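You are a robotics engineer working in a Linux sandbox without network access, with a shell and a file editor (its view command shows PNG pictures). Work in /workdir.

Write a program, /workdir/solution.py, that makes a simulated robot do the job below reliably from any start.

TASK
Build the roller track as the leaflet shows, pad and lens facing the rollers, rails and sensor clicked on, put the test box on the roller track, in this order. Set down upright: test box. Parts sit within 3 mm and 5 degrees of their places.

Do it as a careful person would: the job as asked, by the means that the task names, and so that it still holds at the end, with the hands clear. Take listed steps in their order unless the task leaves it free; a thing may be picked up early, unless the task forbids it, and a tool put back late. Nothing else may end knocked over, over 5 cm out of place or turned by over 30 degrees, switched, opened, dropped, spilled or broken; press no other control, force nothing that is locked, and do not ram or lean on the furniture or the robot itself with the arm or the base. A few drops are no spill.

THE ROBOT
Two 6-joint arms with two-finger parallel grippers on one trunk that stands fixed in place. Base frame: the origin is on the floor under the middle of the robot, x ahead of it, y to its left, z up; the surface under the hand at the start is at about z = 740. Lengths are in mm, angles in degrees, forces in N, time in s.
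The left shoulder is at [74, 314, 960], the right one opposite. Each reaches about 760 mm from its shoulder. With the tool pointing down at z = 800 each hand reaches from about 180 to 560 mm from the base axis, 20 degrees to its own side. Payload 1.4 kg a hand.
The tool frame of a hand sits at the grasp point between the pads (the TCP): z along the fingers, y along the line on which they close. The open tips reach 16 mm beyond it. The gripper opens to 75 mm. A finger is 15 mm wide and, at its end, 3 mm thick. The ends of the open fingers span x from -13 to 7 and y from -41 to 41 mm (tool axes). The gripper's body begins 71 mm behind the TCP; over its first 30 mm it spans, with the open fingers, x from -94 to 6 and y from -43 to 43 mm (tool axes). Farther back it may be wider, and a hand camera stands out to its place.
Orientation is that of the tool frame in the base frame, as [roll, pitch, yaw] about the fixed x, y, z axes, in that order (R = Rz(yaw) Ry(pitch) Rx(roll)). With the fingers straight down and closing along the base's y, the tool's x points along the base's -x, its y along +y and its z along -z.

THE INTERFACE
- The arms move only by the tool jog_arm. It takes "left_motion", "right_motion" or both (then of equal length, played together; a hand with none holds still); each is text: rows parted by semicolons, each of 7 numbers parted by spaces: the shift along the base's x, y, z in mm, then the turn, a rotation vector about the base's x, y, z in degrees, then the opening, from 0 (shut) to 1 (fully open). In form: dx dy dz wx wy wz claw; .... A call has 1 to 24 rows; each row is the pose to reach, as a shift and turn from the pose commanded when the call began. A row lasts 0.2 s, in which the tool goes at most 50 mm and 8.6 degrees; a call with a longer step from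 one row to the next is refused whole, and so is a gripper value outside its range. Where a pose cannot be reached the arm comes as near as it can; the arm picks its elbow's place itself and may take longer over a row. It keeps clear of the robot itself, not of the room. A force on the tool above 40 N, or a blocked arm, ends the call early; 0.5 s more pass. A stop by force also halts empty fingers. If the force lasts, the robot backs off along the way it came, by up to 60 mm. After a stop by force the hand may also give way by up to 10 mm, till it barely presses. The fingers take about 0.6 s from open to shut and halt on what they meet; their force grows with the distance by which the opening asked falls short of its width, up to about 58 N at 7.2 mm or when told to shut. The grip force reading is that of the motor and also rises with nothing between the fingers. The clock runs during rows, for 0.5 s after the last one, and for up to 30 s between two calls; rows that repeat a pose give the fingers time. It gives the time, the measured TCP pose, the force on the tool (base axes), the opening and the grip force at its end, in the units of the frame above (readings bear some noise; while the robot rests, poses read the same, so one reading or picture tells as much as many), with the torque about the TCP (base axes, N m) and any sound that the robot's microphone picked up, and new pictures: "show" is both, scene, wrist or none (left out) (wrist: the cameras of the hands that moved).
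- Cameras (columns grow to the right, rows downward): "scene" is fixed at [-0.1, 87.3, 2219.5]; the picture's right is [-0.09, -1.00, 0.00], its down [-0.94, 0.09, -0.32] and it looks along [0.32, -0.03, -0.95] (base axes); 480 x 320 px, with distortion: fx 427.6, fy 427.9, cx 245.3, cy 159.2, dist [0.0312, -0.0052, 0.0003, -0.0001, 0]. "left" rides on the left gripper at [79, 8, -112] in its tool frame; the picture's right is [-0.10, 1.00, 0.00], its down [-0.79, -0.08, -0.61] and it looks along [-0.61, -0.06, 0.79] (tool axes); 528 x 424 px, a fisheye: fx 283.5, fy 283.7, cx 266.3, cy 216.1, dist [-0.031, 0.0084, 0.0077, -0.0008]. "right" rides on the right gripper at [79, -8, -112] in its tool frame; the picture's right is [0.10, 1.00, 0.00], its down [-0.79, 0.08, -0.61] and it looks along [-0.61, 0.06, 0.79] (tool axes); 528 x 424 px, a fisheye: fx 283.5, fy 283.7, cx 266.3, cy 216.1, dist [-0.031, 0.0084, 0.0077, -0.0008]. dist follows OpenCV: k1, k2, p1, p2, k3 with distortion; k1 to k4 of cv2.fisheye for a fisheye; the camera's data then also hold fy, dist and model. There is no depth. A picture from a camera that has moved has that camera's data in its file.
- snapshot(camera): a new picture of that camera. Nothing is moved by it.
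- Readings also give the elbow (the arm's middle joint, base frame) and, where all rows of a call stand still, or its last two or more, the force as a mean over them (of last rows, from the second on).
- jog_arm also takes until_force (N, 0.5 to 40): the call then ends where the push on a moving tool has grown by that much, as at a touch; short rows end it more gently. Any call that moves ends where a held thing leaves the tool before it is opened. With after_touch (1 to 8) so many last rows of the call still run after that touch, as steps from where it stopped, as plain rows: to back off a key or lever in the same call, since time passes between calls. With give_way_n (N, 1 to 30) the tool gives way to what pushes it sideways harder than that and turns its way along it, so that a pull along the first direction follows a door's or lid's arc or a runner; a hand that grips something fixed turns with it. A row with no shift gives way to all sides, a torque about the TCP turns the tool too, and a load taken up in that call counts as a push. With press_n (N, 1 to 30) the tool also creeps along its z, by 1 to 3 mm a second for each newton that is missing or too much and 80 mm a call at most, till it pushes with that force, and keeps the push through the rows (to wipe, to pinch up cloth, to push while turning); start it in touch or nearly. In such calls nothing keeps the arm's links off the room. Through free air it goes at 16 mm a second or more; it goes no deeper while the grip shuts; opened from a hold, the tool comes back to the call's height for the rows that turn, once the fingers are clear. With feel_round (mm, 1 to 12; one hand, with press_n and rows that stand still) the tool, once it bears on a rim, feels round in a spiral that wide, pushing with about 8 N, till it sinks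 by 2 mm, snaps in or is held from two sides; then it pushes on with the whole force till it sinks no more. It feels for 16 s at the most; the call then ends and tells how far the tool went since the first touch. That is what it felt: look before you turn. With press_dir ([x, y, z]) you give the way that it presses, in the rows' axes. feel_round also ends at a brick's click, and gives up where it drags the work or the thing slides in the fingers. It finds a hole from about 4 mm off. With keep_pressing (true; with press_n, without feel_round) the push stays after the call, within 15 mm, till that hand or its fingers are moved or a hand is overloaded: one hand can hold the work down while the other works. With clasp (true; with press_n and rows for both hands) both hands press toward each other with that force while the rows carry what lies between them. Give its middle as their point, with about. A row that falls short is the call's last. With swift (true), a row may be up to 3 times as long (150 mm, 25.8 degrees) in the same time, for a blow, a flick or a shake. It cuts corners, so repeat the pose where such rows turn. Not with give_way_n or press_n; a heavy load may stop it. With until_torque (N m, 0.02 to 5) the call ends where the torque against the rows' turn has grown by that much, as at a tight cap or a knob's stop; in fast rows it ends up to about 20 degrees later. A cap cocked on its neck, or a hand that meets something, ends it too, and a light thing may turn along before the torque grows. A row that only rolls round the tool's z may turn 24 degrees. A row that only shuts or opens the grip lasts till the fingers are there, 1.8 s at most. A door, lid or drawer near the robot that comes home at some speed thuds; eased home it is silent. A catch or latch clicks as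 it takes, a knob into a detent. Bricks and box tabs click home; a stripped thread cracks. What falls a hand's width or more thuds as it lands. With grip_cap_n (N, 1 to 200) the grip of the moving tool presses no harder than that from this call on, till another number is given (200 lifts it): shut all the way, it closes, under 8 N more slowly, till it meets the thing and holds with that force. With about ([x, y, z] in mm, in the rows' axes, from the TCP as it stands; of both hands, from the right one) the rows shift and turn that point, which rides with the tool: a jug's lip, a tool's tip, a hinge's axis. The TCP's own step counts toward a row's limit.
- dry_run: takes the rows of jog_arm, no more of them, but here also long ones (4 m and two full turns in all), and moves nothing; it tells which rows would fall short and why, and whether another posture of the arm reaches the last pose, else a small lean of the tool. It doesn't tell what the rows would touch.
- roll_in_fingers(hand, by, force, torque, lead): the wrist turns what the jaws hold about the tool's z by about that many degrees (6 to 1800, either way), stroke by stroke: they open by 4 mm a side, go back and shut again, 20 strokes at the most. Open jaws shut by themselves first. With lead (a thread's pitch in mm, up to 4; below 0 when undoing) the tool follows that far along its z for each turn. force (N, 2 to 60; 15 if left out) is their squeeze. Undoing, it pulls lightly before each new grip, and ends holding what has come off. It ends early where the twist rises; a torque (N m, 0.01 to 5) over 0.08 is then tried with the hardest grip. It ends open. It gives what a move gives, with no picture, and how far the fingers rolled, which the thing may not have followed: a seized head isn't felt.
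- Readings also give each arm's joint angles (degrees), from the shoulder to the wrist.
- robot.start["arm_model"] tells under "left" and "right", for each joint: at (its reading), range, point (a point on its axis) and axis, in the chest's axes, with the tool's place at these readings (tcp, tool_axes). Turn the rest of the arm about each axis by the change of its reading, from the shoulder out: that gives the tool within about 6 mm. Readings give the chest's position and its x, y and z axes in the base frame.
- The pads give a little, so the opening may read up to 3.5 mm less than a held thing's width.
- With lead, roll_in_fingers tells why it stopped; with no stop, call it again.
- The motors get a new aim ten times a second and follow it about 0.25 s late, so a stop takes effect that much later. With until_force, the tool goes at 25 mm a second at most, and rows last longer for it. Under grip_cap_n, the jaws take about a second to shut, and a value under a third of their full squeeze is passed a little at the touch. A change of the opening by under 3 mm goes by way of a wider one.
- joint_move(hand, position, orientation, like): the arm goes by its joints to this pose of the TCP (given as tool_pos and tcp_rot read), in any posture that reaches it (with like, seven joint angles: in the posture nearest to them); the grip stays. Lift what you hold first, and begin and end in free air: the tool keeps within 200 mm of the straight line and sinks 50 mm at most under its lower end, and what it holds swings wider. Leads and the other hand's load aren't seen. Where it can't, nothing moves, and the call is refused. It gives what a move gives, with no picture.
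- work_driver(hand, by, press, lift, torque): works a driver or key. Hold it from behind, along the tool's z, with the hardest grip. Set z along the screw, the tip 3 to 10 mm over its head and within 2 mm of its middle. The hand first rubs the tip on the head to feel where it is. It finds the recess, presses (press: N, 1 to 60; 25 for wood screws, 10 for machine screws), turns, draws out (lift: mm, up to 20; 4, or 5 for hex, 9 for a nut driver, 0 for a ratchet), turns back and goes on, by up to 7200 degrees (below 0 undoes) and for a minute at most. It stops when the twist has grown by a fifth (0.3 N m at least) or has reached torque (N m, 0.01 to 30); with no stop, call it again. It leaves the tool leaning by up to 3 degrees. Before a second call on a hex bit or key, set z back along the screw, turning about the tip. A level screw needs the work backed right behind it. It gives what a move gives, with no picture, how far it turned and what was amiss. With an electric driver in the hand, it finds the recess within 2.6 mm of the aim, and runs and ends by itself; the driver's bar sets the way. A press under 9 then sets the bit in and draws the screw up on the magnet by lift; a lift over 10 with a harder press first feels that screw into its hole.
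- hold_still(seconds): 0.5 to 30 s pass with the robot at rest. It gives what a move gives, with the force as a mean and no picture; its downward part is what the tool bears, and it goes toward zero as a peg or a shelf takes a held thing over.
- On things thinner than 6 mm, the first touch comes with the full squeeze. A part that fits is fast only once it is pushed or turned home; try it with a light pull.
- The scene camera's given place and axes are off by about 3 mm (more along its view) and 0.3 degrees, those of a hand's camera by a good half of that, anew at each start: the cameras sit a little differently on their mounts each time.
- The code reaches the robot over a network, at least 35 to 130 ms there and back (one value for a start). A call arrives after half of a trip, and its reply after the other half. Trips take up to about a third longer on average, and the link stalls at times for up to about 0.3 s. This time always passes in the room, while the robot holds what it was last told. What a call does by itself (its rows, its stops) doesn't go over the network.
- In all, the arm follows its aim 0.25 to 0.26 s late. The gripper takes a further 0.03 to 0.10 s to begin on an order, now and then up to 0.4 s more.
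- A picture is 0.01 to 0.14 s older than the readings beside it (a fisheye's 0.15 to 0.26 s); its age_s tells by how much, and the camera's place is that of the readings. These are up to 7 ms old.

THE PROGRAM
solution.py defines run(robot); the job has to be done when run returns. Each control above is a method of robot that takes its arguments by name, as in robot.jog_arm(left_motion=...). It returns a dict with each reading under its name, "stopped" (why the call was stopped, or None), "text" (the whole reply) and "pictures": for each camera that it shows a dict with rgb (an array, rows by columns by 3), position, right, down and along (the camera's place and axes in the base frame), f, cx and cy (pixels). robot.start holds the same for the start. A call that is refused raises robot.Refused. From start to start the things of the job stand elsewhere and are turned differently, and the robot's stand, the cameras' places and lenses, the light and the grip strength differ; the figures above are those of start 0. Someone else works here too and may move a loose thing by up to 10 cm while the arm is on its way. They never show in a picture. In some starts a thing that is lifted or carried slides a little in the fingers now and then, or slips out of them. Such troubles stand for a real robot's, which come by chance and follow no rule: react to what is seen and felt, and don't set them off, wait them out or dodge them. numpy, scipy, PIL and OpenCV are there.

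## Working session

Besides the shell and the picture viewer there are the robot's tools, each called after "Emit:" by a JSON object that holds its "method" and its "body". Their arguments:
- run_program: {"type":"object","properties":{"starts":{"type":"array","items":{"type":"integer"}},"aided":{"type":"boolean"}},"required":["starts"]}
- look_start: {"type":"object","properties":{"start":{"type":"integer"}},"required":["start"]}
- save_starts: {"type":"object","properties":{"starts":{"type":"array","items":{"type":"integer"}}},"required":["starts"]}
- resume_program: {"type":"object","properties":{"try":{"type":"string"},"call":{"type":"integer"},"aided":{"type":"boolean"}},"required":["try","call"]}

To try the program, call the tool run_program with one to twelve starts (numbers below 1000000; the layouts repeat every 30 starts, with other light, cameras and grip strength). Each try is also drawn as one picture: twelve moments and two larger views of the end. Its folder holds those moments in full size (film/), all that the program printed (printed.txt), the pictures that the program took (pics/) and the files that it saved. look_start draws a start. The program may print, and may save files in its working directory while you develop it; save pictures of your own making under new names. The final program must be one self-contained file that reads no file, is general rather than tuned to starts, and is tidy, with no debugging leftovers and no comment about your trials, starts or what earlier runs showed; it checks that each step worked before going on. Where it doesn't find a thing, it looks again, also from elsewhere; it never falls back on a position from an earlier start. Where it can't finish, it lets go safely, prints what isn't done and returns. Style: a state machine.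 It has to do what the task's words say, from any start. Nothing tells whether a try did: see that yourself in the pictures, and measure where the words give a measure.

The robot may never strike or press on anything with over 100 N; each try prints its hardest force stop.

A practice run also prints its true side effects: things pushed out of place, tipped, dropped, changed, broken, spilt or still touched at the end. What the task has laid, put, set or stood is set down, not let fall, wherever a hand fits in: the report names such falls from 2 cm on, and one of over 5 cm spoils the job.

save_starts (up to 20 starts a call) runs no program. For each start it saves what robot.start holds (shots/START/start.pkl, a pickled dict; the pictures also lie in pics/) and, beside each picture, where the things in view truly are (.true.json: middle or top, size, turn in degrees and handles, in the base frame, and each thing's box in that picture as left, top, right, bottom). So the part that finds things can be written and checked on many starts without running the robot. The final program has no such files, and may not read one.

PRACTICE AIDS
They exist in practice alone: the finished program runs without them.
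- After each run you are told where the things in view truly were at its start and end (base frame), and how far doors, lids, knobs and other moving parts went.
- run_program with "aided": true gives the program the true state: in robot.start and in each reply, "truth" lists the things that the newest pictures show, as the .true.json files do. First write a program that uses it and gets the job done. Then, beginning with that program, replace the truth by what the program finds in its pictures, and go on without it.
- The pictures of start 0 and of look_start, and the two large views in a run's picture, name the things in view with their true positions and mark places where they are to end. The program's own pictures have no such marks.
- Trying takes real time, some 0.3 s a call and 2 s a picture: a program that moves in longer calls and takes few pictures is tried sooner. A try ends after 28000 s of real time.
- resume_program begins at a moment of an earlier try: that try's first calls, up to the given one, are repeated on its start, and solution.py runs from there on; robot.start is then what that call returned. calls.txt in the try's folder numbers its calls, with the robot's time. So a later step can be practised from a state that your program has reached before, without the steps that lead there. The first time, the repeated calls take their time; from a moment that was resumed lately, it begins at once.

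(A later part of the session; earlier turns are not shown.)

```bash
cd /workdir/dev; cat src/p3* src/p4*
```

```text
# ---------------------------------------------------------------------------------------------
# Edge fitting. M is always the pose of a shape in the camera's axes.
# ---------------------------------------------------------------------------------------------

def sample(image, uv):
    uv = np.asarray(uv, np.float32)
    return cv2.remap(image, uv[..., 0], uv[..., 1], cv2.INTER_LINEAR, borderMode=cv2.BORDER_REPLICATE)


class View:
    """A picture, its camera, a mask of the pixels that the robot does not cover, and how the table's grey shows."""

    def __init__(self, picture, grey=None):
        self.rgb = np.ascontiguousarray(picture['rgb'])
        self.smooth = cv2.GaussianBlur(self.rgb.astype(np.float32), (0, 0), 0.6)
        self.focal = np.array([picture['f'], picture.get('fy', picture['f'])])
        self.centre = np.array([picture['cx'], picture['cy']])
        self.bend, self.fisheye = np.asarray(picture['dist'], float), picture.get('model') == 'fisheye'
        U, _, Vt = np.linalg.svd(np.array([picture['right'], picture['down'], picture['along']], float).T)
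        self.T = pose(picture['position'], U @ Vt)
        self.colours, self.free = {}, np.ones(self.rgb.shape[:2], np.uint8)
        if self.fisheye:
            rows, columns = np.indices(self.free.shape)
            self.free[np.hypot(columns - self.centre[0], rows - self.centre[1]) > 1.02 * self.focal[0]] = 0
        self.grey = self.table_grey() if grey is None else grey

    def table_grey(self):
        uv = self.pixels(grid(range(200, 700, 10), span(500, 10), [TABLE]))
        table = sample(self.smooth, uv[self.sees(uv)][None])[0]
        return np.median(table[table.sum(1) >= np.percentile(table.sum(1), 35)], 0)

    def project(self, P):
        k = self.bend
        if self.fisheye:
            radius = np.maximum(np.hypot(P[..., 0], P[..., 1]), 1e-9)
            angle = np.minimum(np.arctan2(radius, P[..., 2]), 1.5)
            s = angle * angle
            scale = angle * (1 + s * (k[0] + s * (k[1] + s * (k[2] + s * k[3])))) / radius
            return P[..., :2] * scale[..., None] * self.focal + self.centre
        q = P[..., :2] / np.maximum(P[..., 2:], 1.0)
        s = np.minimum((q * q).sum(-1, keepdims=True), 2.0)
        skew = 2 * q * (q @ k[[3, 2]])[..., None] + s * k[[3, 2]]
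        return (q * (1 + s * (k[0] + s * (k[1] + s * k[4]))) + skew) * self.focal + self.centre

    def pixels(self, points):
        """Where points of the base frame show."""
        return self.project(carry(inv(self.T), points))

    def sees(self, uv):
        height, width = self.free.shape
        u, v = np.rint(uv[..., 0]).astype(int), np.rint(uv[..., 1]).astype(int)
        inside = (u > 2) & (v > 2) & (u < width - 3) & (v < height - 3)
        return inside & (self.free[np.clip(v, 0, height - 1), np.clip(u, 0, width - 1)] > 0)

    def cover(self, P, margin):
        """Takes the convex outline of points in camera axes out of the free pixels."""
        hull = cv2.convexHull(np.rint(np.clip(self.project(P), -2000, 2000)).astype(np.int32))
        cv2.fillConvexPoly(self.free, hull, 0)
        cv2.polylines(self.free, [hull], True, 0, 2 * margin + 1)

    def without(self, blocks):
        """A copy of the view with blocks (pose, low corner, high corner) covered."""
        view = copy.copy(self)
        view.free = self.free.copy()
        for T, low, high in blocks:
            corners = grid(*(np.linspace(a, b, 4) for a, b in zip(low, high)))
            view.cover(carry(inv(self.T) @ T, corners), 1)
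        return view

    def cover_gripper(self, mount, opening):
        to_camera = inv(mount)
        for side in (1, -1):
            sections = []
            for z, thick, back in FINGER:
                inner = opening / 2 + 0.04 * (16 - z)
                sections.append([(FINGER_FRONT, side * inner, z), (FINGER_FRONT, side * (inner + thick), z),
                                 (back, side * inner, z), (back, side * (inner + 3), z)])
            sections.append([(x, y, -66) for x, y, _ in sections[-1]])
            for pair in zip(sections, sections[1:]):
                self.cover(carry(to_camera, np.vstack(pair)), 2)
        for y in span(42, 14):
            self.cover(carry(to_camera, grid([-94, 6], [y - 7, y + 7], [-62, -90, -140])), 4)


def visible_edges(view, shape, M, others=()):
    """The shape's edge points that show, their pixels and the edges' normals there."""
    eye = inv(M)[:3, 3]
    points, tangents = shape.outline(eye)
    P = carry(M, points)
    uv = view.project(P)
    step = view.project(P + 0.2 * tangents @ M[:3, :3].T) - uv
    keep = np.flatnonzero(view.sees(uv) & (norm(step) * norm(P) > 0.06 * view.focal[0]))
    keep = keep[~shape.hides(eye, points[keep])]
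    for other, M_other in others:
        back = inv(M_other)
        keep = keep[~other.hides(back[:3, 3], carry(back, P[keep]), 1.0)]
    return points[keep], uv[keep], step[keep][:, ::-1] * [-1, 1] / norm(step[keep])[:, None]


def edges_near(view, uv, normal, reach):
    """Offsets and strengths of the picture's four strongest edges along each normal."""
    offsets = np.arange(-reach - 2, reach + 3.0)
    line = uv[:, None] + offsets[:, None] * normal[:, None]
    aside = 1.2 * normal[:, None, ::-1] * [1, -1]
    profile = sum(sample(view.smooth, line + k * aside) for k in (-1, 0, 1)) / 3
    slope = np.sqrt(((profile[:, 2:] - profile[:, :-2]) ** 2).mean(2)) / 2
    a, b, c = slope[:, :-2], slope[:, 1:-1], slope[:, 2:]
    peaks = np.where((b >= a) & (b > c) & view.sees(line[:, 2:-2]), b, 0)
    places = offsets[2:-2] + 0.5 * (a - c) / np.minimum(a - 2 * b + c, -1e-6)
    best = np.argsort(-peaks, axis=1)[:, :4]
    return np.take_along_axis(places, best, 1), np.take_along_axis(peaks, best, 1)


def soft_match(offsets, strengths, sigma):
    weights = np.clip((strengths - 1.5) / 5, 0, 1) * np.exp(-0.5 * np.minimum((offsets / sigma) ** 2, 60))
    total = weights.sum(1)
    return (weights * offsets).sum(1) / np.maximum(total, 1e-9), total / (total + 0.15)


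def edge_maps(view, blur):
    """Edge strength in eight directions."""
    gx, gy = cv2.Sobel(view.smooth, -1, 1, 0, scale=1 / 8), cv2.Sobel(view.smooth, -1, 0, 1, scale=1 / 8)
    xx, yy, xy = (gx * gx).mean(2), (gy * gy).mean(2), (gx * gy).mean(2)
    strength, angle = np.clip((np.sqrt(xx + yy) - 1.5) / 6, 0, 1) * view.free, np.arctan2(2 * xy, xx - yy)
    return np.stack([cv2.GaussianBlur((strength * np.cos(angle - k * np.pi / 4)).astype(np.float32), (0, 0), blur)
                     for k in range(8)])


def direction_index(normal):
    return np.rint(np.arctan2(normal[..., 1], normal[..., 0]) * 8 / np.pi).astype(int) % 8


def search(view, shape, M, about, moves, others=(), count=3):
    """The best few poses among M moved by each twist in moves, taken in the axes of the pose about."""
    points, uv, normal = visible_edges(view, shape, M, others)
    if len(points) < 8:
        return []
    every = slice(None, None, len(points) // 300 + 1)
    points, uv, direction = points[every], uv[every], direction_index(normal[every])
    maps = edge_maps(view, 1.5)
    flow = (view.project(carry(about @ twist(0.1 * np.eye(6)) @ inv(about) @ M, points)) - uv) * 10
    u, v = (np.clip(uv[:, i] + 0.5 + moves @ flow[:, :, i], 0, maps.shape[2 - i] - 1).astype(np.int32) for i in (0, 1))
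    score = maps[direction, v, u].mean(1)
    found = []
    for _ in range(count):
        best = score.argmax()
        found.append(about @ twist(moves[best]) @ inv(about) @ M)
        score[np.hypot(u[:, ::8] - u[best, ::8], v[:, ::8] - v[best, ::8]).mean(1) < 4] = -1
    return found


class Fit:
    """A shape's fitted pose M, the share of its edge points that found an edge, and their number."""

    def __init__(self, M, share=0.0, count=0):
        self.M, self.share, self.count = M, share, count

    def good(self, share=0.5, count=25):
        return self.share >= share and self.share * self.count >= count


def refine(view, shape, M, expected, about, spread, others=(), sigmas=(3, 2, 1.4, 1, 0.7, 0.7)):
    """Pulls M onto the picture's edges. It may leave expected by spread, in the axes of about."""
    stiffness = np.diag(4 / np.asarray(spread, float) ** 2)
    fit = Fit(M)
    for sigma in sigmas:
        points, uv, normal = visible_edges(view, shape, M, others)
        if len(points) < 8:
            return Fit(M)
        offsets, strengths = edges_near(view, uv, normal, int(2.5 * sigma + 1.5))
        nudged = view.project(carry(about @ twist(0.01 * np.eye(6)) @ inv(about) @ M, points))
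        J = ((nudged - uv) * normal).sum(-1).T / 0.01
        away, step = untwist(inv(about) @ M @ inv(expected) @ about), np.zeros(6)
        for _ in range(4):
            residual, weight = soft_match(offsets - (J @ step)[:, None], strengths, sigma)
            A = J.T * weight / (sigma + 0.5) ** 2
            step += np.linalg.solve(A @ J + stiffness, A @ residual - stiffness @ (away + step))
        M = about @ twist(step) @ inv(about) @ M
        fit = Fit(M, weight.mean(), len(weight))
    return fit


def best_fit(view, shape, starts, expected, about, spread, others=(), trust=0.0):
    """The best of the fits from several starts. To beat the first, another has to be better by trust."""
    fits = [refine(view, shape, M, expected, about, spread, others) for M in starts]
    most = max(fit.count for fit in fits)
    return max(fits, key=lambda fit: (fit.share + trust * (fit is fits[0])) * min(fit.count, 0.8 * most))


# ---------------------------------------------------------------------------------------------
# The arms
# ---------------------------------------------------------------------------------------------

JOINT_STIFFNESS = np.array([80, 80, 80, 10, 10, 10]) * 1000 * (np.pi / 180) ** 2   # N mm per degree, per degree
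JOINT_FRICTION = np.array([0.17, 0.38, 0.22, 0.25, 0.22, 0.2])     # by so much a joint stops short of its aim
USUAL_BEND = np.array([0, 0.5, 1.0, 1.0, 0, 0])                    # by so much it truly lies beyond its reading


class Sightings:
    """Learns from camera fixes how the true tool pose differs from its reading (a Gaussian process)."""

    def __init__(self, hand):
        self.hand, self.places, self.errors, self.weights = hand, [], [], []

    def place(self, T):
        q = joints_of(self.hand, posture_of(self.hand, T))
        map_error = np.eye(6)
        map_error[:3, 3:] = np.cross(np.eye(3), T[:3, 3] - (450, 0, TABLE)).T * np.pi / 180
        return q, joint_jacobian(self.hand, q), map_error * [6, 6, 2, 0.1, 0.1, 0.5]

    @staticmethod
    def covariance(a, b):
        apart = ((a[0] - b[0]) ** 2).sum() / 2
        return (a[1] @ b[1].T * (1.0 + 0.25 * np.exp(-apart / 45 ** 2)) + a[2] @ b[2].T
                + np.diag([0.5] * 3 + [0.02] * 3) * np.exp(-apart / 12 ** 2))

    def error(self, read):
        here = self.place(read)
        return here[1] @ USUAL_BEND + sum(self.covariance(here, p) @ w for p, w in zip(self.places, self.weights))

    def add(self, read, true):
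        """The newest fix holds exactly; it replaces those that were made close by."""
        here = self.place(read)
        kept = [i for i, p in enumerate(self.places) if norm(p[0] - here[0]) > 12][-20:]
        self.places = [self.places[i] for i in kept] + [here]
        self.errors = [self.errors[i] for i in kept] + [difference(read, true) - here[1] @ USUAL_BEND]
        K = np.block([[self.covariance(a, b) for b in self.places] for a in self.places])
        noise = np.r_[([2.0] * 3 + [0.1] * 3) * len(kept), [1e-6] * 6]
        self.weights = np.linalg.solve(K + np.diag(noise), np.concatenate(self.errors)).reshape(-1, 6)


def eased(count):
    """Fractions of a way that start and end gently."""
    speed = np.minimum(np.minimum(np.arange(count), np.arange(count)[::-1]) + 0.6, 2)
    return np.cumsum(speed) / speed.sum()


def cut_up(start, aims):
    """The aims, with more poses in between wherever a step is too long for one row."""
    rows = []
    for a, b in zip([start, *aims], aims):
        way = difference(a, b)
        count = int(max(norm(way[:3]) / 49, norm(way[3:]) / 8.5)) + 1
        rows += list(displaced(a, np.outer(np.arange(1, count + 1) / count, way)))
    return np.array(rows)


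class Arm:
    """read is the pose that the motors report, aim the one last commanded, true() the best guess."""

    def __init__(self, robot, hand, sightings):
        self.robot, self.hand, self.mount = robot, hand, MOUNT[hand]
        self.sightings, self.calibrated, self.clicked, self.sag = sightings, False, False, np.zeros(6)
        self.grey = View(robot.start['pictures'][hand]).grey
        self.note(robot.start)
        self.aim, self.claw, self.parked = self.read, min(self.opening / FULL_OPENING, 1), False

    def note(self, reply):
        angles = reply[f'{self.hand}_tcp_rot']
        self.read = pose(reply[f'{self.hand}_tool_pos'], Rotation.from_euler('xyz', angles, degrees=True).as_matrix())
        self.opening = reply[f'{self.hand}_grip_width']
        return self.listen(reply)

    def listen(self, reply):
        """A part snaps as it clicks on, and pops as it comes off again."""
        for line in reply['text'].split('\n'):
            if line.startswith('heard') and ('snap' in line or 'pop' in line):
                self.clicked = line.rfind('snap') > line.rfind('pop')
        return reply

    def true(self):
        return displaced(self.read, self.sightings.error(self.read))

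    def ray(self):
        return self.true()[:3, :3] @ GAZE

    def reading_for(self, T):
        read = T
        for _ in range(3):
            read = displaced(T, -self.sightings.error(read))
        return read

    def rows(self, aims):
        return '; '.join(' '.join(f'{value:.3f}' for value in (*row, self.claw)) for row in difference(self.aim, aims))

    def aim_here(self, reply):
        """Makes the present reading the commanded pose, unless a stop has done so already."""
        self.aim = self.read
        if 'the commanded pose is now the measured one' not in reply['text']:
            self.note(self.robot.joint_move(hand=self.hand, position=list(reply[f'{self.hand}_tool_pos']),
                                            orientation=list(reply[f'{self.hand}_tcp_rot']),
                                            like=list(reply[f'{self.hand}_joint angles'])))

    def play(self, aims, **options):
        """Commands the poses one after the other."""
        aims = cut_up(self.aim, aims)
        for first in range(0, len(aims), 24):
            part = aims[first:first + 24]
            reply = self.note(self.robot.jog_arm(**{f'{self.hand}_motion': self.rows(part)}, **options))
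            self.aim, self.parked = part[-1], False
            if reply['stopped'] or 'short by' in reply['text']:
                self.aim_here(reply)
                if reply['stopped'] or not close(self.read, aims[-1], 15, 5):
                    raise Trouble(f'the {self.hand} arm stopped: {reply["stopped"] or "out of reach"}')

    def aim_at(self, aim, step=25.0, **options):
        way = difference(self.aim, aim)
        count = int(max(norm(way[:3]) / step, norm(way[3:]) / 5) + 0.7) + 1
        self.play(displaced(self.aim, eased(count)[:, None] * way), **options)

    def joints(self, T):
        return joints_of(self.hand, posture_of(self.hand, T))

    def aim_for(self, T, friction=1.0):
        """The aim at which the tool comes to rest at a true pose."""
        goal = self.joints(self.reading_for(T))
        beyond = friction * JOINT_FRICTION * np.tanh((goal - self.joints(self.read)) / 0.3)
        return tool_at(self.hand, within_limits(goal + self.sag + beyond))

    def move(self, T, step=25.0):
        """A straight move through free air to a true pose; what is left over teaches how the arm sags."""
        self.aim_at(self.aim_for(T), step)
        left_over = self.joints(self.reading_for(T)) - self.joints(self.read)
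        if np.abs(left_over).max() < 2:
            self.sag = np.clip(self.sag + 0.2 * np.clip(left_over, -1, 1), -0.8, 0.8)

    def follow(self, way, pace=1.0):
        """Plays way(fractions), a path of aims, in as few rows as the pace allows."""
        for count in range(2, 200):
            aims = np.concatenate([self.aim[None], way(eased(count))])
            steps = difference(aims[:-1], aims[1:])
            if norm(steps[:, :3]).max() < 48 * pace and norm(steps[:, 3:]).max() < 8.4 * pace:
                break
        self.play(aims[1:])

    def loaded(self, aim, force):
        """The aim at which the soft joints add a push straight down."""
        q = self.joints(aim)
        return tool_at(self.hand, within_limits(q - force * joint_jacobian(self.hand, q)[2] / JOINT_STIFFNESS))

    def set_opening(self, opening, **options):
        self.claw = float(np.clip(opening / FULL_OPENING, 0, 1))
        self.play(self.aim[None], **options)

    def reaches(self, T):
        """Whether the controller would let the tool go straight to a true pose."""
        return 'short' not in self.robot.dry_run(**{f'{self.hand}_motion': self.rows(self.aim_for(T)[None])})['text']

    def calibrate(self, view):
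        """Finds from the fingers' edges how the camera sits on its mount."""
        shape, M = finger_shape(self.opening), inv(self.mount)
        starts = search(view, shape, M, np.eye(4), grid(span(4, 1), span(4, 1), span(3, 1.5), [0], [0], [0]))
        fit = best_fit(view, shape, starts, M, np.eye(4), (1.2, 1.2, 1.0, 0.12, 0.12, 0.12))
        if fit.good(0.6):
            self.mount, self.calibrated = inv(fit.M), True

    def come_to_rest(self):
        for _ in range(4):
            before = self.read
            self.note(self.robot.hold_still(seconds=0.5))
            if close(before, self.read, 0.8, 0.2):
                break

    def look(self):
        self.come_to_rest()
        view = View(self.listen(self.robot.snapshot(camera=self.hand))['pictures'][self.hand], self.grey)
        if not self.calibrated:
            self.calibrate(view)
        view.cover_gripper(self.mount, self.opening)
        view.T = self.true() @ self.mount
        return view

    def anchor(self, view, T):
        """Takes T as the true pose of the camera in this view."""
        view.T = T
        self.sightings.add(self.read, T @ inv(self.mount))
```

```bash
cd /workdir/dev; cat src/p5*
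```

```text
# ---------------------------------------------------------------------------------------------
# The map and the planner
# ---------------------------------------------------------------------------------------------

TABLE_SOLIDS = [((400, 0, TABLE - 200), (900, 1200, 200), 0)]
ROBOT_SOLIDS = [((40, 0, 835), (118, 432, 26), 0), ((-20, 0, 900), (130, 150, 400), 0)]
LEAFLET_SOLIDS = [((0, 160, -40), (212, 162, 41), 0)]
LOOK_HEIGHT = 75.0


class Thing:
    """A part at pose T. seat is its pose in the frame once it is built in; sure, whether it is known how it faces."""

    def __init__(self, kind, T, seat=None):
        self.kind, self.T, self.seat = kind, T, seat
        self.sure, self.misses = not kind.mark, 0


class Obstacles:
    """Rounded boxes, each with the distance that one would like to keep from it."""

    def __init__(self, members):
        solids = [(T @ pose(middle), half, radius, wish) for T, group, wish in members for middle, half, radius in group]
        back, self.half, self.radius, self.wish = (np.array(column) for column in zip(*solids))
        self.back = inv(back)

    def distances(self, points, radii, only=slice(None)):
        """For points (... x n x 3) with radii: the least distance from each solid."""
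        back = self.back[only]
        local = (points @ back[:, :3, :3].reshape(-1, 3).T).reshape(points.shape[:-1] + (-1, 3)) + back[:, :3, 3]
        out = np.abs(local) - self.half[only]
        gap = np.sqrt((np.maximum(out, 0) ** 2).sum(-1)) + np.minimum(out.max(-1), 0)
        return (gap - np.reshape(radii, (-1, 1))).min(-2) - self.radius[only]

    def cost(self, points, radii):
        """For each set of balls: infinite if they touch, else rising as they come closer than wished."""
        flock = points.reshape(-1, 3)
        middle = (flock.min(0) + flock.max(0)) / 2
        near = self.distances(middle[None], norm(flock - middle).max() + 60) < 0
        gaps = self.distances(points, radii, near)
        lack = np.maximum(1 - gaps / self.wish[near], 0)
        return np.where(gaps.min(-1) < 0.8, np.inf, 40 * (lack ** 2).sum(-1))


def part_balls(kind):
    """Balls that roughly fill a part."""
    radius = min(kind.half.min(), 14)
    middles = grid(*(np.linspace(radius - h, h - radius, int((h - radius) / 10 + 0.99) + 1) for h in kind.half))
    return np.c_[middles, np.full(len(middles), radius + 2)]


def robot_balls(hand, tools, balls):
    """The balls that ride on the tool and those of the arm, for a stack of tool poses."""
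    middles, radii = arm_balls(hand, posture_of(hand, tools))
    return np.concatenate([carry(tools, balls[:, :3]), middles], 1), np.r_[balls[:, 3], radii]


def arm_solids(hand, tool, opening):
    middles, radii = robot_balls(hand, tool[None], gripper_balls(round(opening)))
    return [(middle, (0, 0, 0), radius) for middle, radius in zip(middles[0], radii)]


class Site:
    """Where everything stands, how each arm errs, and the tool poses at which a hand has had trouble.

    waiting holds the solids of an arm that stands still while the other works close by.
    """

    def __init__(self):
        self.frame = self.cradle = self.leaflet = None
        self.sightings = {hand: Sightings(hand) for hand in SIDE}
        self.things, self.waiting, self.shunned = [], [], {hand: [] for hand in SIDE}

    def obstacles(self, without=None, wary=0):
        members = [(np.eye(4), TABLE_SOLIDS, 3), (np.eye(4), ROBOT_SOLIDS, 40), (self.leaflet, LEAFLET_SOLIDS, 35),
                   (self.frame, FRAME_SOLIDS, 6), (self.cradle, CRADLE_SOLIDS, 5), (np.eye(4), self.waiting, 30)]
        members += [(thing.T, thing.kind.solids, 5 if thing.kind.round or thing.seat is not None else 18)
                    for thing in self.things if thing is not without]
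        return Obstacles([(T, solids, wish + wary) for T, solids, wish in members if T is not None])

    def work_area(self):
        """The middle and the reach of the table's top around the frame."""
        return self.frame[:2, 3] + (50, 0), np.array([290, 620])

    def missing(self):
        return [kind for kind, count in STOCK.items() for _ in range(count - sum(t.kind is kind for t in self.things))]

    def slots(self, holder):
        height = AXLE_HEIGHT if holder is self.frame else CRADLE_AXLE_HEIGHT
        return [holder @ pose((x, 0, height)) for x in SLOT_X]

    def taken(self, T):
        return any(norm(thing.T[:3, 3] - T[:3, 3]) < 12 for thing in self.things)

    def rests_in(self, holder, thing):
        return thing.kind.round and holder is not None and any(norm(thing.T[:3, 3] - T[:3, 3]) < 8 for T in self.slots(holder))

    def model(self, holder, without=None):
        """The shape of the frame or the cradle with what is in it, and the things that it includes."""
        inside = [thing for thing in self.things if thing is not without
                  and (self.rests_in(holder, thing) or holder is self.frame and thing.seat is not None)]
        members = [(thing.kind.shape, carry(inv(holder), thing.T[:3, 3])) for thing in inside]
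        return Shape.union([(FRAME if holder is self.frame else CRADLE, np.zeros(3))] + members), inside

    def over_frame(self, thing, margin=0):
        x, y, _ = carry(inv(self.frame), thing.T[:3, 3])
        return abs(x - 15) < 185 + margin and abs(y - 12) < 103 + margin

    def on_table(self, thing):
        return not thing.kind.round and thing.T[2, 3] < TABLE + thing.kind.half[2] + 15

    def built_up_to(self, kind):
        """A copy of the map as it will be when the turn of a kind of part comes."""
        site, steps = copy.copy(self), leaflet_steps()
        earlier = dict(steps[:[step[0] for step in steps].index(kind)])
        site.things = ([thing for thing in self.things if thing.kind not in earlier]
                       + [Thing(sort, self.frame @ seat, seat) for sort, seats in earlier.items() for seat in seats])
        return site

    def in_the_way(self, thing):
        """Whether a loose part reaches in between the frame's plates."""
        x, y, _ = carry(inv(self.frame) @ thing.T, thing.kind.skin).T
        return thing.seat is None and not self.rests_in(self.frame, thing) and ((x > -145) & (x < 174) & (np.abs(y) < 66)).any()

    def filled(self, seat):
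        return any(thing.seat is not None and np.allclose(thing.seat, seat) for thing in self.things)

    def open_step(self):
        """The first step that is not done: its kind of part and its empty seats."""
        for kind, seats in leaflet_steps():
            empty = [seat for seat in seats if not self.filled(seat)]
            if empty:
                return kind, empty
        return None, []

    def spots(self, thing):
        """Poses at which a part can be put by, each with a cost for the lack of room there."""
        if thing.kind.round:
            return [(T, 0) for holder in (self.frame, self.cradle) for T in self.slots(holder) if not self.taken(T)]
        balls, obstacles = part_balls(thing.kind), self.obstacles(without=thing)
        (middle, reach), spots = self.work_area(), []
        for yaw in range(0, 360 // len(thing.kind.turns), 30):
            T = np.array([flat(x, y, yaw, TABLE + thing.kind.half[2]) for x, y in middle + grid(range(-250, 101, 50), span(450, 50))])
            room = obstacles.distances(carry(T, balls[:, :3]), balls[:, 3], slice(1, None)).min(1)
            x, y, _ = carry(inv(self.frame), T[:, :3, 3]).T
            within = (np.abs(carry(T, balls[:, :3])[..., :2] - middle) < reach - 15).all((1, 2))
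            good = within & (room > 22) & ((np.abs(x) > 190) | (np.abs(y) > 90))
            spots += [(spot, max(0, 60 - r) / 5) for spot, r in zip(T[good], room[good])]
        return spots


def blindness(kind, grasp):
    """The cost of a grasp in which the hand camera looks at the part end on, or has the fingers before its eye."""
    if kind.eye is None:
        return 0
    x, _, z = carry(inv(grasp), [kind.eye, np.multiply(kind.eye, (-1, -1, 1))]).T
    clear = ((x > 22) & (x < 79 + 0.02 * (z + 112)) & (z > -70)).any()
    return 12 * (not clear) + max(0, kind.half[2] + 40 - carry(grasp, CAMERA_PLACE)[2])


def grasps_of(kind, grips, leans):
    """Tool poses in the part's axes, with the width between the fingers and a cost for each."""
    tools, widths, costs = [], [], []
    itself, thin = Obstacles([(np.eye(4), kind.solids, 1)]), np.eye(3)[kind.half[:2].argmin()]
    for axis, point, width, cost in grips:
        closing, body = np.eye(3)[axis], gripper_balls(opening_for(kind, width))
        body, ahead = body[body[:, 2] < -45], (0, 0, -1) if axis < 2 else -np.sign(point) * thin
        for y in (closing, -closing):
            for lean in leans:
                z = rot(lean * closing) @ ahead
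                G = pose(point, np.c_[np.cross(y, z), y, z])
                crowding = 0.5 * max(0, 14 - itself.distances(carry(G, body[:, :3]), body[:, 3]).min()) ** 2
                if crowding < 50:
                    tools.append(G)
                    widths.append(width)
                    costs.append(cost + crowding + (blindness(kind, G) if axis < 2 else 0))
    return np.array(tools), np.array(widths), np.array(costs)


def opening_for(kind, width):
    return min(width + 2 * kind.gap, FULL_OPENING)


def lying_grips(kind):
    """Grips on a part that lies on its side: the sensor is taken by its sides, the others by top and bottom."""
    axes, depth = np.eye(3), np.maximum(19 - kind.half, kind.half - 14)
    if kind is SENSOR:
        return [(1 - up, side * depth[up] * axes[up] + (0, 0, 12), 2 * kind.half[1 - up], 0) for up in (0, 1) for side in (1, -1)]
    up = kind.half[:2].argmin()
    return [(2, side * depth[up] * axes[up] + along * axes[1 - up], 2 * kind.half[2], 0) for side in (1, -1) for along in (-50, 50)]


GRASPS = {kind: grasps_of(kind, kind.grips, span(75, 3.75 if kind is SENSOR else 7.5)) for kind in STOCK}


def slants_of(kind):
    """A loose part tips and turns into fingers that close askew: the (tilt, twist, cost) that it allows."""
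    tilts, twists = [0] if kind.round else span(33 if kind is RAIL else 22, 11), span(28, 14) if kind is SENSOR else [0]
    return [(tilt, twist, np.hypot(tilt, 0.7 * twist) ** 1.5 / 3.7) for tilt in tilts for twist in twists]


def cants_of(kind):
    """A rail can be started on its pins a little canted, and pressed home afterwards."""
    return [(0, 0, 0)] + [(tilt, 0, 40 + tilt ** 2) for tilt in span(16, 4) if tilt and kind is RAIL]


def backed(T, distance):
    """A tool pose drawn back the way that open fingers leave a part: upward, square to their closing line."""
    y = T[..., :3, 1]
    way = (0, 0, 1) - y * y[..., 2:]
    return pose(T[..., :3, 3] + distance * way / np.maximum(norm(way), 1e-6)[..., None], T[..., :3, :3])


def strain(hand, tools):
    """The cost of working near the ends of the joints, at these tool poses and above them."""
    u = posture_of(hand, tools)
    room = np.minimum(joint_room(hand, u), joint_room(hand, u + [0, 0, 0.7 * LOOK_HEIGHT, 0, 0, 0]) + 4)
    return np.where(room < -2.5, np.inf, np.maximum(25 - room, 0) ** 2 / 40 + 12 * np.maximum(4 - room, 0))


class Stance:
    """All the ways in which one hand can hold a part at one pose, with their costs.

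    Reach is reckoned for all at once; the room for the gripper and the arm's error only when a grasp is asked about.
    """

    def __init__(self, site, hand, thing, T, obstacles, slants=((0, 0, 0),), grasps=None):
        self.hand, self.kind, self.T, self.obstacles, self.sightings = hand, thing.kind, T, obstacles, site.sightings[hand]
        self.grasps = grasps or GRASPS[thing.kind]
        rolls = [turn(y=angle) for angle in (span(40, 8) if thing.kind.round else [0])]
        square = (T @ np.array([a @ b for a in thing.kind.turns for b in rolls])[:, None] @ self.grasps[0]).reshape(-1, 4, 4)
        hinge, up = np.cross(square[:, :3, 1], (0, 0, 1)), np.tile((0, 0, 1), (len(square), 1))
        tools = np.concatenate([displaced(square, np.c_[abs(tilt) / 6 * up, tilt * hinge + twist * up]) for tilt, twist, _ in slants])
        lean = np.degrees(np.arccos(np.clip(-tools[:, 2, 2], -1, 1)))
        cost = strain(hand, tools) + (lean / 13) ** 2 + np.repeat([slant[2] for slant in slants], len(square))
        cost[np.abs(tools[:, 2, 1]) > 0.8] = np.inf
        self.tools, self.cost = tools.reshape(-1, len(self.grasps[0]), 4, 4), cost.reshape(-1, len(self.grasps[0]))
        for failed in site.shunned[hand]:
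            turned = 3 - (self.tools[..., :3, :3] * failed[:3, :3]).sum((-1, -2))
            self.cost += 40 * np.exp(-(norm(self.tools[..., :3, 3] - failed[:3, 3]) / 30) ** 2 - turned / 0.06)
        self.checked = np.zeros(self.cost.shape, bool)

    def tool(self, g):
        return self.tools[self.cost[:, g].argmin(), g]

    def screened(self, tool):
        """Whether something stands between the hand camera and the top of the part."""
        line = np.linspace(raised(self.T, self.kind.half[2])[:3, 3], carry(tool, CAMERA_PLACE), 20)
        return self.obstacles.distances(line[1:], 0).min() < 1

    def firm(self, g):
        """Whether the cheapest way with grasp g was checked for room; if not, it is now."""
        t = self.cost[:, g].argmin()
        if self.checked[t, g]:
            return True
        balls = gripper_balls(opening_for(self.kind, self.grasps[1][g]))
        way = np.array([backed(self.tools[t, g], distance) for distance in (0, 15, 40)])
        self.cost[t, g] += self.obstacles.cost(*robot_balls(self.hand, way, balls)).max()
        if self.cost[t, g] < np.inf:
            planned, read = strain(self.hand, np.array([way[0], displaced(way[0], -self.sightings.error(way[0]))]))
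            self.cost[t, g] += max(0, min(read, 150) - planned) + 25 * self.screened(way[2])
        self.checked[t, g] = True
        return False


def facing_like(kind, T, like):
    """Of the poses that a part looks the same in, the one that is turned least from another."""
    return max((T @ flip for flip in kind.turns), key=lambda option: option[:3, 0] @ like[:3, 0])


class Move:
    """One pick and place. It ends in a seat, or at a place from which the next move goes on."""

    def __init__(self, thing, start, end, seat):
        self.thing, self.hand, self.start, self.end, self.seat = thing, start.hand, start, end, seat
        self.grasp = self.width = self.opening = self.pick = self.place = self.rest = None

    def totals(self):
        return self.start.cost.min(0) + self.end.cost.min(0) + self.end.grasps[2]

    def bound(self):
        return self.totals().min()

    def settle(self, limit):
        """Chooses the grasp and gives its cost, or infinity if that is not below the limit.

        grasp is the tool in the axes of the held part, pick the tool in those of the part as it lies now.
        place is the pose of the part while it is still held at the end, rest its pose once it is let go.
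        """
        while True:
            totals = self.totals()
            g = totals.argmin()
            if totals[g] >= limit:
                return np.inf
            if self.start.firm(g) and self.end.firm(g):
                break
        self.grasp, self.width = self.end.grasps[0][g], self.end.grasps[1][g]
        self.opening = opening_for(self.thing.kind, self.width)
        self.pick, place = inv(self.thing.T) @ self.start.tool(g), self.end.tool(g) @ inv(self.grasp)
        self.rest, feet = facing_like(self.thing.kind, self.end.T, place), self.thing.kind.feet
        self.place = pose((carry(self.rest, feet) - carry(place, feet)).mean(0)) @ place
        return totals[g]


def cheapest(chains, limit=1000.0):
    """Of chains (extra cost, moves) the first move of the cheapest, and the chain's cost."""
    best = None
    bounds = [extra + sum(move.bound() for move in moves) for extra, moves in chains]
    for i in np.argsort(bounds):
        if bounds[i] >= limit:
            break
        total, moves = chains[i]
        for k, move in enumerate(moves):
            total += move.settle(limit - total - sum(later.bound() for later in moves[k + 1:]))
            if total >= limit:
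                break
        else:
            best, limit = moves[0], total
    return best, limit


REGRASP_COST = 30.0


def plan_move(site, things, seat, aside=False):
    """The next move that brings one of the things to the seat; with aside, only to a free spot."""
    direct, stances = [], {}
    for thing in things:
        obstacles = site.obstacles(without=thing)
        starts = [Stance(site, hand, thing, thing.T, obstacles, slants_of(thing.kind)) for hand in SIDE]
        ends = [Stance(site, hand, thing, site.frame @ seat, obstacles, cants_of(thing.kind)) for hand in SIDE]
        stances[thing] = starts, ends
        direct += [(8.0 * thing.misses, [Move(thing, start, end, seat)]) for start, end in zip(starts, ends)]
    best, limit = cheapest([] if aside else direct)
    if limit < REGRASP_COST:
        return best, limit
    thing = min(things, key=lambda t: min(start.cost.min() for start in stances[t][0]) + 8.0 * t.misses)
    starts, ends = stances[thing]
    chains = []
    for T, crowding in site.spots(thing):
        there = [Stance(site, hand, thing, T, starts[0].obstacles) for hand in SIDE]
        crowding += REGRASP_COST + (norm(T[:3, 3] - thing.T[:3, 3]) + norm(T[:2, 3] - site.frame[:2, 3])) / 200
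        chains += [(crowding, [Move(thing, starts[i], there[i], None), Move(thing, there[j], ends[j], seat)])
                   for i in (0, 1) for j in (0, 1)]
    detour, cost = cheapest(chains, limit)
    return (detour, cost) if detour else (best, limit)


def picking_cost(site, thing):
    obstacles = site.obstacles(without=thing)
    starts = [Stance(site, hand, thing, thing.T, obstacles, slants_of(thing.kind)) for hand in SIDE]
    return cheapest([(0, [Move(thing, start, start, None)]) for start in starts])[1] / 2


def gets_hemmed_in(site, thing):
    """Whether a part beside the frame is much harder to pick up once the track is built that far."""
    if not site.on_table(thing) or norm(thing.T[:2, 3] - site.frame[:2, 3]) > 260:
        return False
    later = picking_cost(site.built_up_to(thing.kind), thing)
    log('   hemmed', thing.kind.name, round(later), later > 30 and round(picking_cost(site, thing)))
    return later > 30 and later > picking_cost(site, thing) + 15


def plan_ending(site, move, held, seat=None):
    """The move as it can end with the part as it is now held: in the seat, else at a free spot. Or None."""
    thing, grasps = move.thing, (inv(held)[None], np.array([move.width]), np.zeros(1))
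    obstacles = site.obstacles(without=thing)

    def ending(T, seat, *slants):
        end = Stance(site, move.hand, thing, T, obstacles, *slants, grasps=grasps)
        return [Move(thing, end, end, seat)]

    seated = seat is not None and cheapest([(0, ending(site.frame @ seat, seat, cants_of(thing.kind)))], 400)[0]
    return seated or cheapest([(crowding + norm(T[:3, 3] - move.rest[:3, 3]) / 50, ending(T, None))
                               for T, crowding in site.spots(thing)])[0]


def plan_taking(site, thing, T, giver, tool, opening, limit=1000.0):
    """The move by which the other hand takes a part that the giver's tool holds at pose T, and its cost."""
    site = copy.copy(site)
    site.waiting = arm_solids(giver, tool, opening)
    stance = Stance(site, OTHER[giver], thing, T, site.obstacles(without=thing))
    return cheapest([(0, [Move(thing, stance, stance, None)])], limit)


def plan_righting(site, thing):
    """The move that begins to stand up a part that has toppled, or None.

    One hand can stand the sensor up, if need be after laying it where there is more room.
    The other parts are held out half upright, for the other hand to take.
    """
    obstacles, small = site.obstacles(without=thing), thing.kind is SENSOR
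    grasps = grasps_of(thing.kind, lying_grips(thing.kind), span(135 if small else 60, 7.5))
    slants = slants_of(SENSOR) if small else [(0, 0, 0)]
    starts = [Stance(site, hand, thing, thing.T, obstacles, slants, grasps) for hand in SIDE]

    def moves_to(T):
        return [Move(thing, start, Stance(site, start.hand, thing, T, obstacles, grasps=grasps), None) for start in starts]

    if small:
        spots = site.spots(thing)
        direct, _ = cheapest([(crowding, [move]) for T, crowding in spots for move in moves_to(T)], 120)
        lie = pose((0, 0, thing.T[2, 3] - TABLE - SENSOR.half[2]), thing.T[:3, :3])
        return direct or cheapest([(crowding, [move, Move(thing, move.end, then.end, None)])
                                   for T, crowding in spots for move, then in zip(moves_to(T @ lie), moves_to(T))])[0]
    best, limit = None, 1000.0
    half_way = rot(45 * np.cross(thing.T[:3, 2], (0, 0, 1))) @ thing.T[:3, :3]
    offers = [move for x, yaw in grid([300, 380], range(0, 360, 15)) for move in moves_to(flat(x, 0, yaw, TABLE + 210) @ pose(R=half_way))]
    for move in sorted(offers, key=Move.bound):
        cost = move.settle(limit)
        if cost < limit:
            taking, more = plan_taking(site, thing, move.place, move.hand, move.place @ move.grasp, move.opening, limit - cost)
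            if taking:
                best, limit = move, cost + more
    log('   righting', limit)
    return best


def parking(hand, eye):
    """A pose beside the robot in which the arm hides the least of the table from a camera at eye."""
    side, table = SIDE[hand], grid(range(200, 700, 40), span(560, 40), [TABLE + 30])
    tools = tool_of(hand, grid(side * np.arange(75, 136, 15), [280], [206], [0], [0], [0]))
    middles, radii = robot_balls(hand, tools, gripper_balls(FULL_OPENING)[-12:])
    rays = (table - eye) / norm(table - eye)[:, None]
    hidden = (norm(np.cross((middles - eye)[:, :, None], rays)) < radii[:, None] + 15).any(1).sum(1)
    return tools[np.argmin(hidden + 2 * np.arange(len(tools)))]


def viewpoint(site, point, distance, hands=tuple(SIDE), unlike=()):
    """The hand and the tool pose from which a hand camera has a steep, free view of a point."""
    options, obstacles = [], site.obstacles(wary=30)
    for hand, stretch in product(hands, (1, 1.3, 1.7)):
        toward = point - shoulder(hand)
        R = tool_of(hand, grid([np.degrees(np.arctan2(toward[1], toward[0]))], [0], [0], range(-30, 76, 15), [0], span(100, 20)))
        rays = R[:, :3, :3] @ GAZE
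        tools = pose(point - stretch * distance * rays - R[:, :3, :3] @ MOUNT[hand][:3, 3], R[:, :3, :3])
        u = posture_of(hand, tools)
        costs = (60 * (1 + rays[:, 2]) + np.maximum(20 - joint_room(hand, u), 0) ** 2 / 10 + np.abs(u[:, 5]) / 50
                 + sum(30 * np.exp(-(norm(rays - ray) / 0.3) ** 2) for ray in unlike) + 60 * (stretch - 1)
                 + obstacles.cost(*robot_balls(hand, tools, gripper_balls(FULL_OPENING))))
        options += [(cost, hand, T) for cost, T, room in zip(costs, tools, joint_room(hand, u)) if room > 3 and cost < np.inf]
    if not options:
        raise Trouble('there is no place to look from')
    return min(options, key=lambda option: option[0])[1:]


def route(hand, start, end, balls, obstacles):
    """A path between two tool poses, as a function of the fraction: arched as much as it takes to stay clear."""
    u0, u1 = posture_of(hand, start), posture_of(hand, end)

    def postures(s, arch):
        return u0 + s[:, None] * (u1 - u0) + np.sin(np.pi * s[:, None]).clip(0) ** 0.8 * [0, *arch, 0, 0, 0]

    def rating(arch):
        u = postures(np.linspace(0, 1, 25), arch)
        room = obstacles.distances(*robot_balls(hand, tool_of(hand, u), balls))
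        wished = np.minimum(np.maximum(obstacles.wish + 10, 22), np.minimum(room[0], room[-1]) - 2)
        return min((room - wished).min(), joint_room(hand, u[1:-1]).min() - 1, 0)

    ratings = {}
    for arch in sorted(map(tuple, grid([0, -50, 40, -110], [0, 25, 55, 100, 160])), key=norm):
        ratings[arch] = rating(arch)
        if ratings[arch] == 0:
            break
    arch = max(ratings, key=ratings.get)
    return lambda s: tool_of(hand, postures(s, arch))
```

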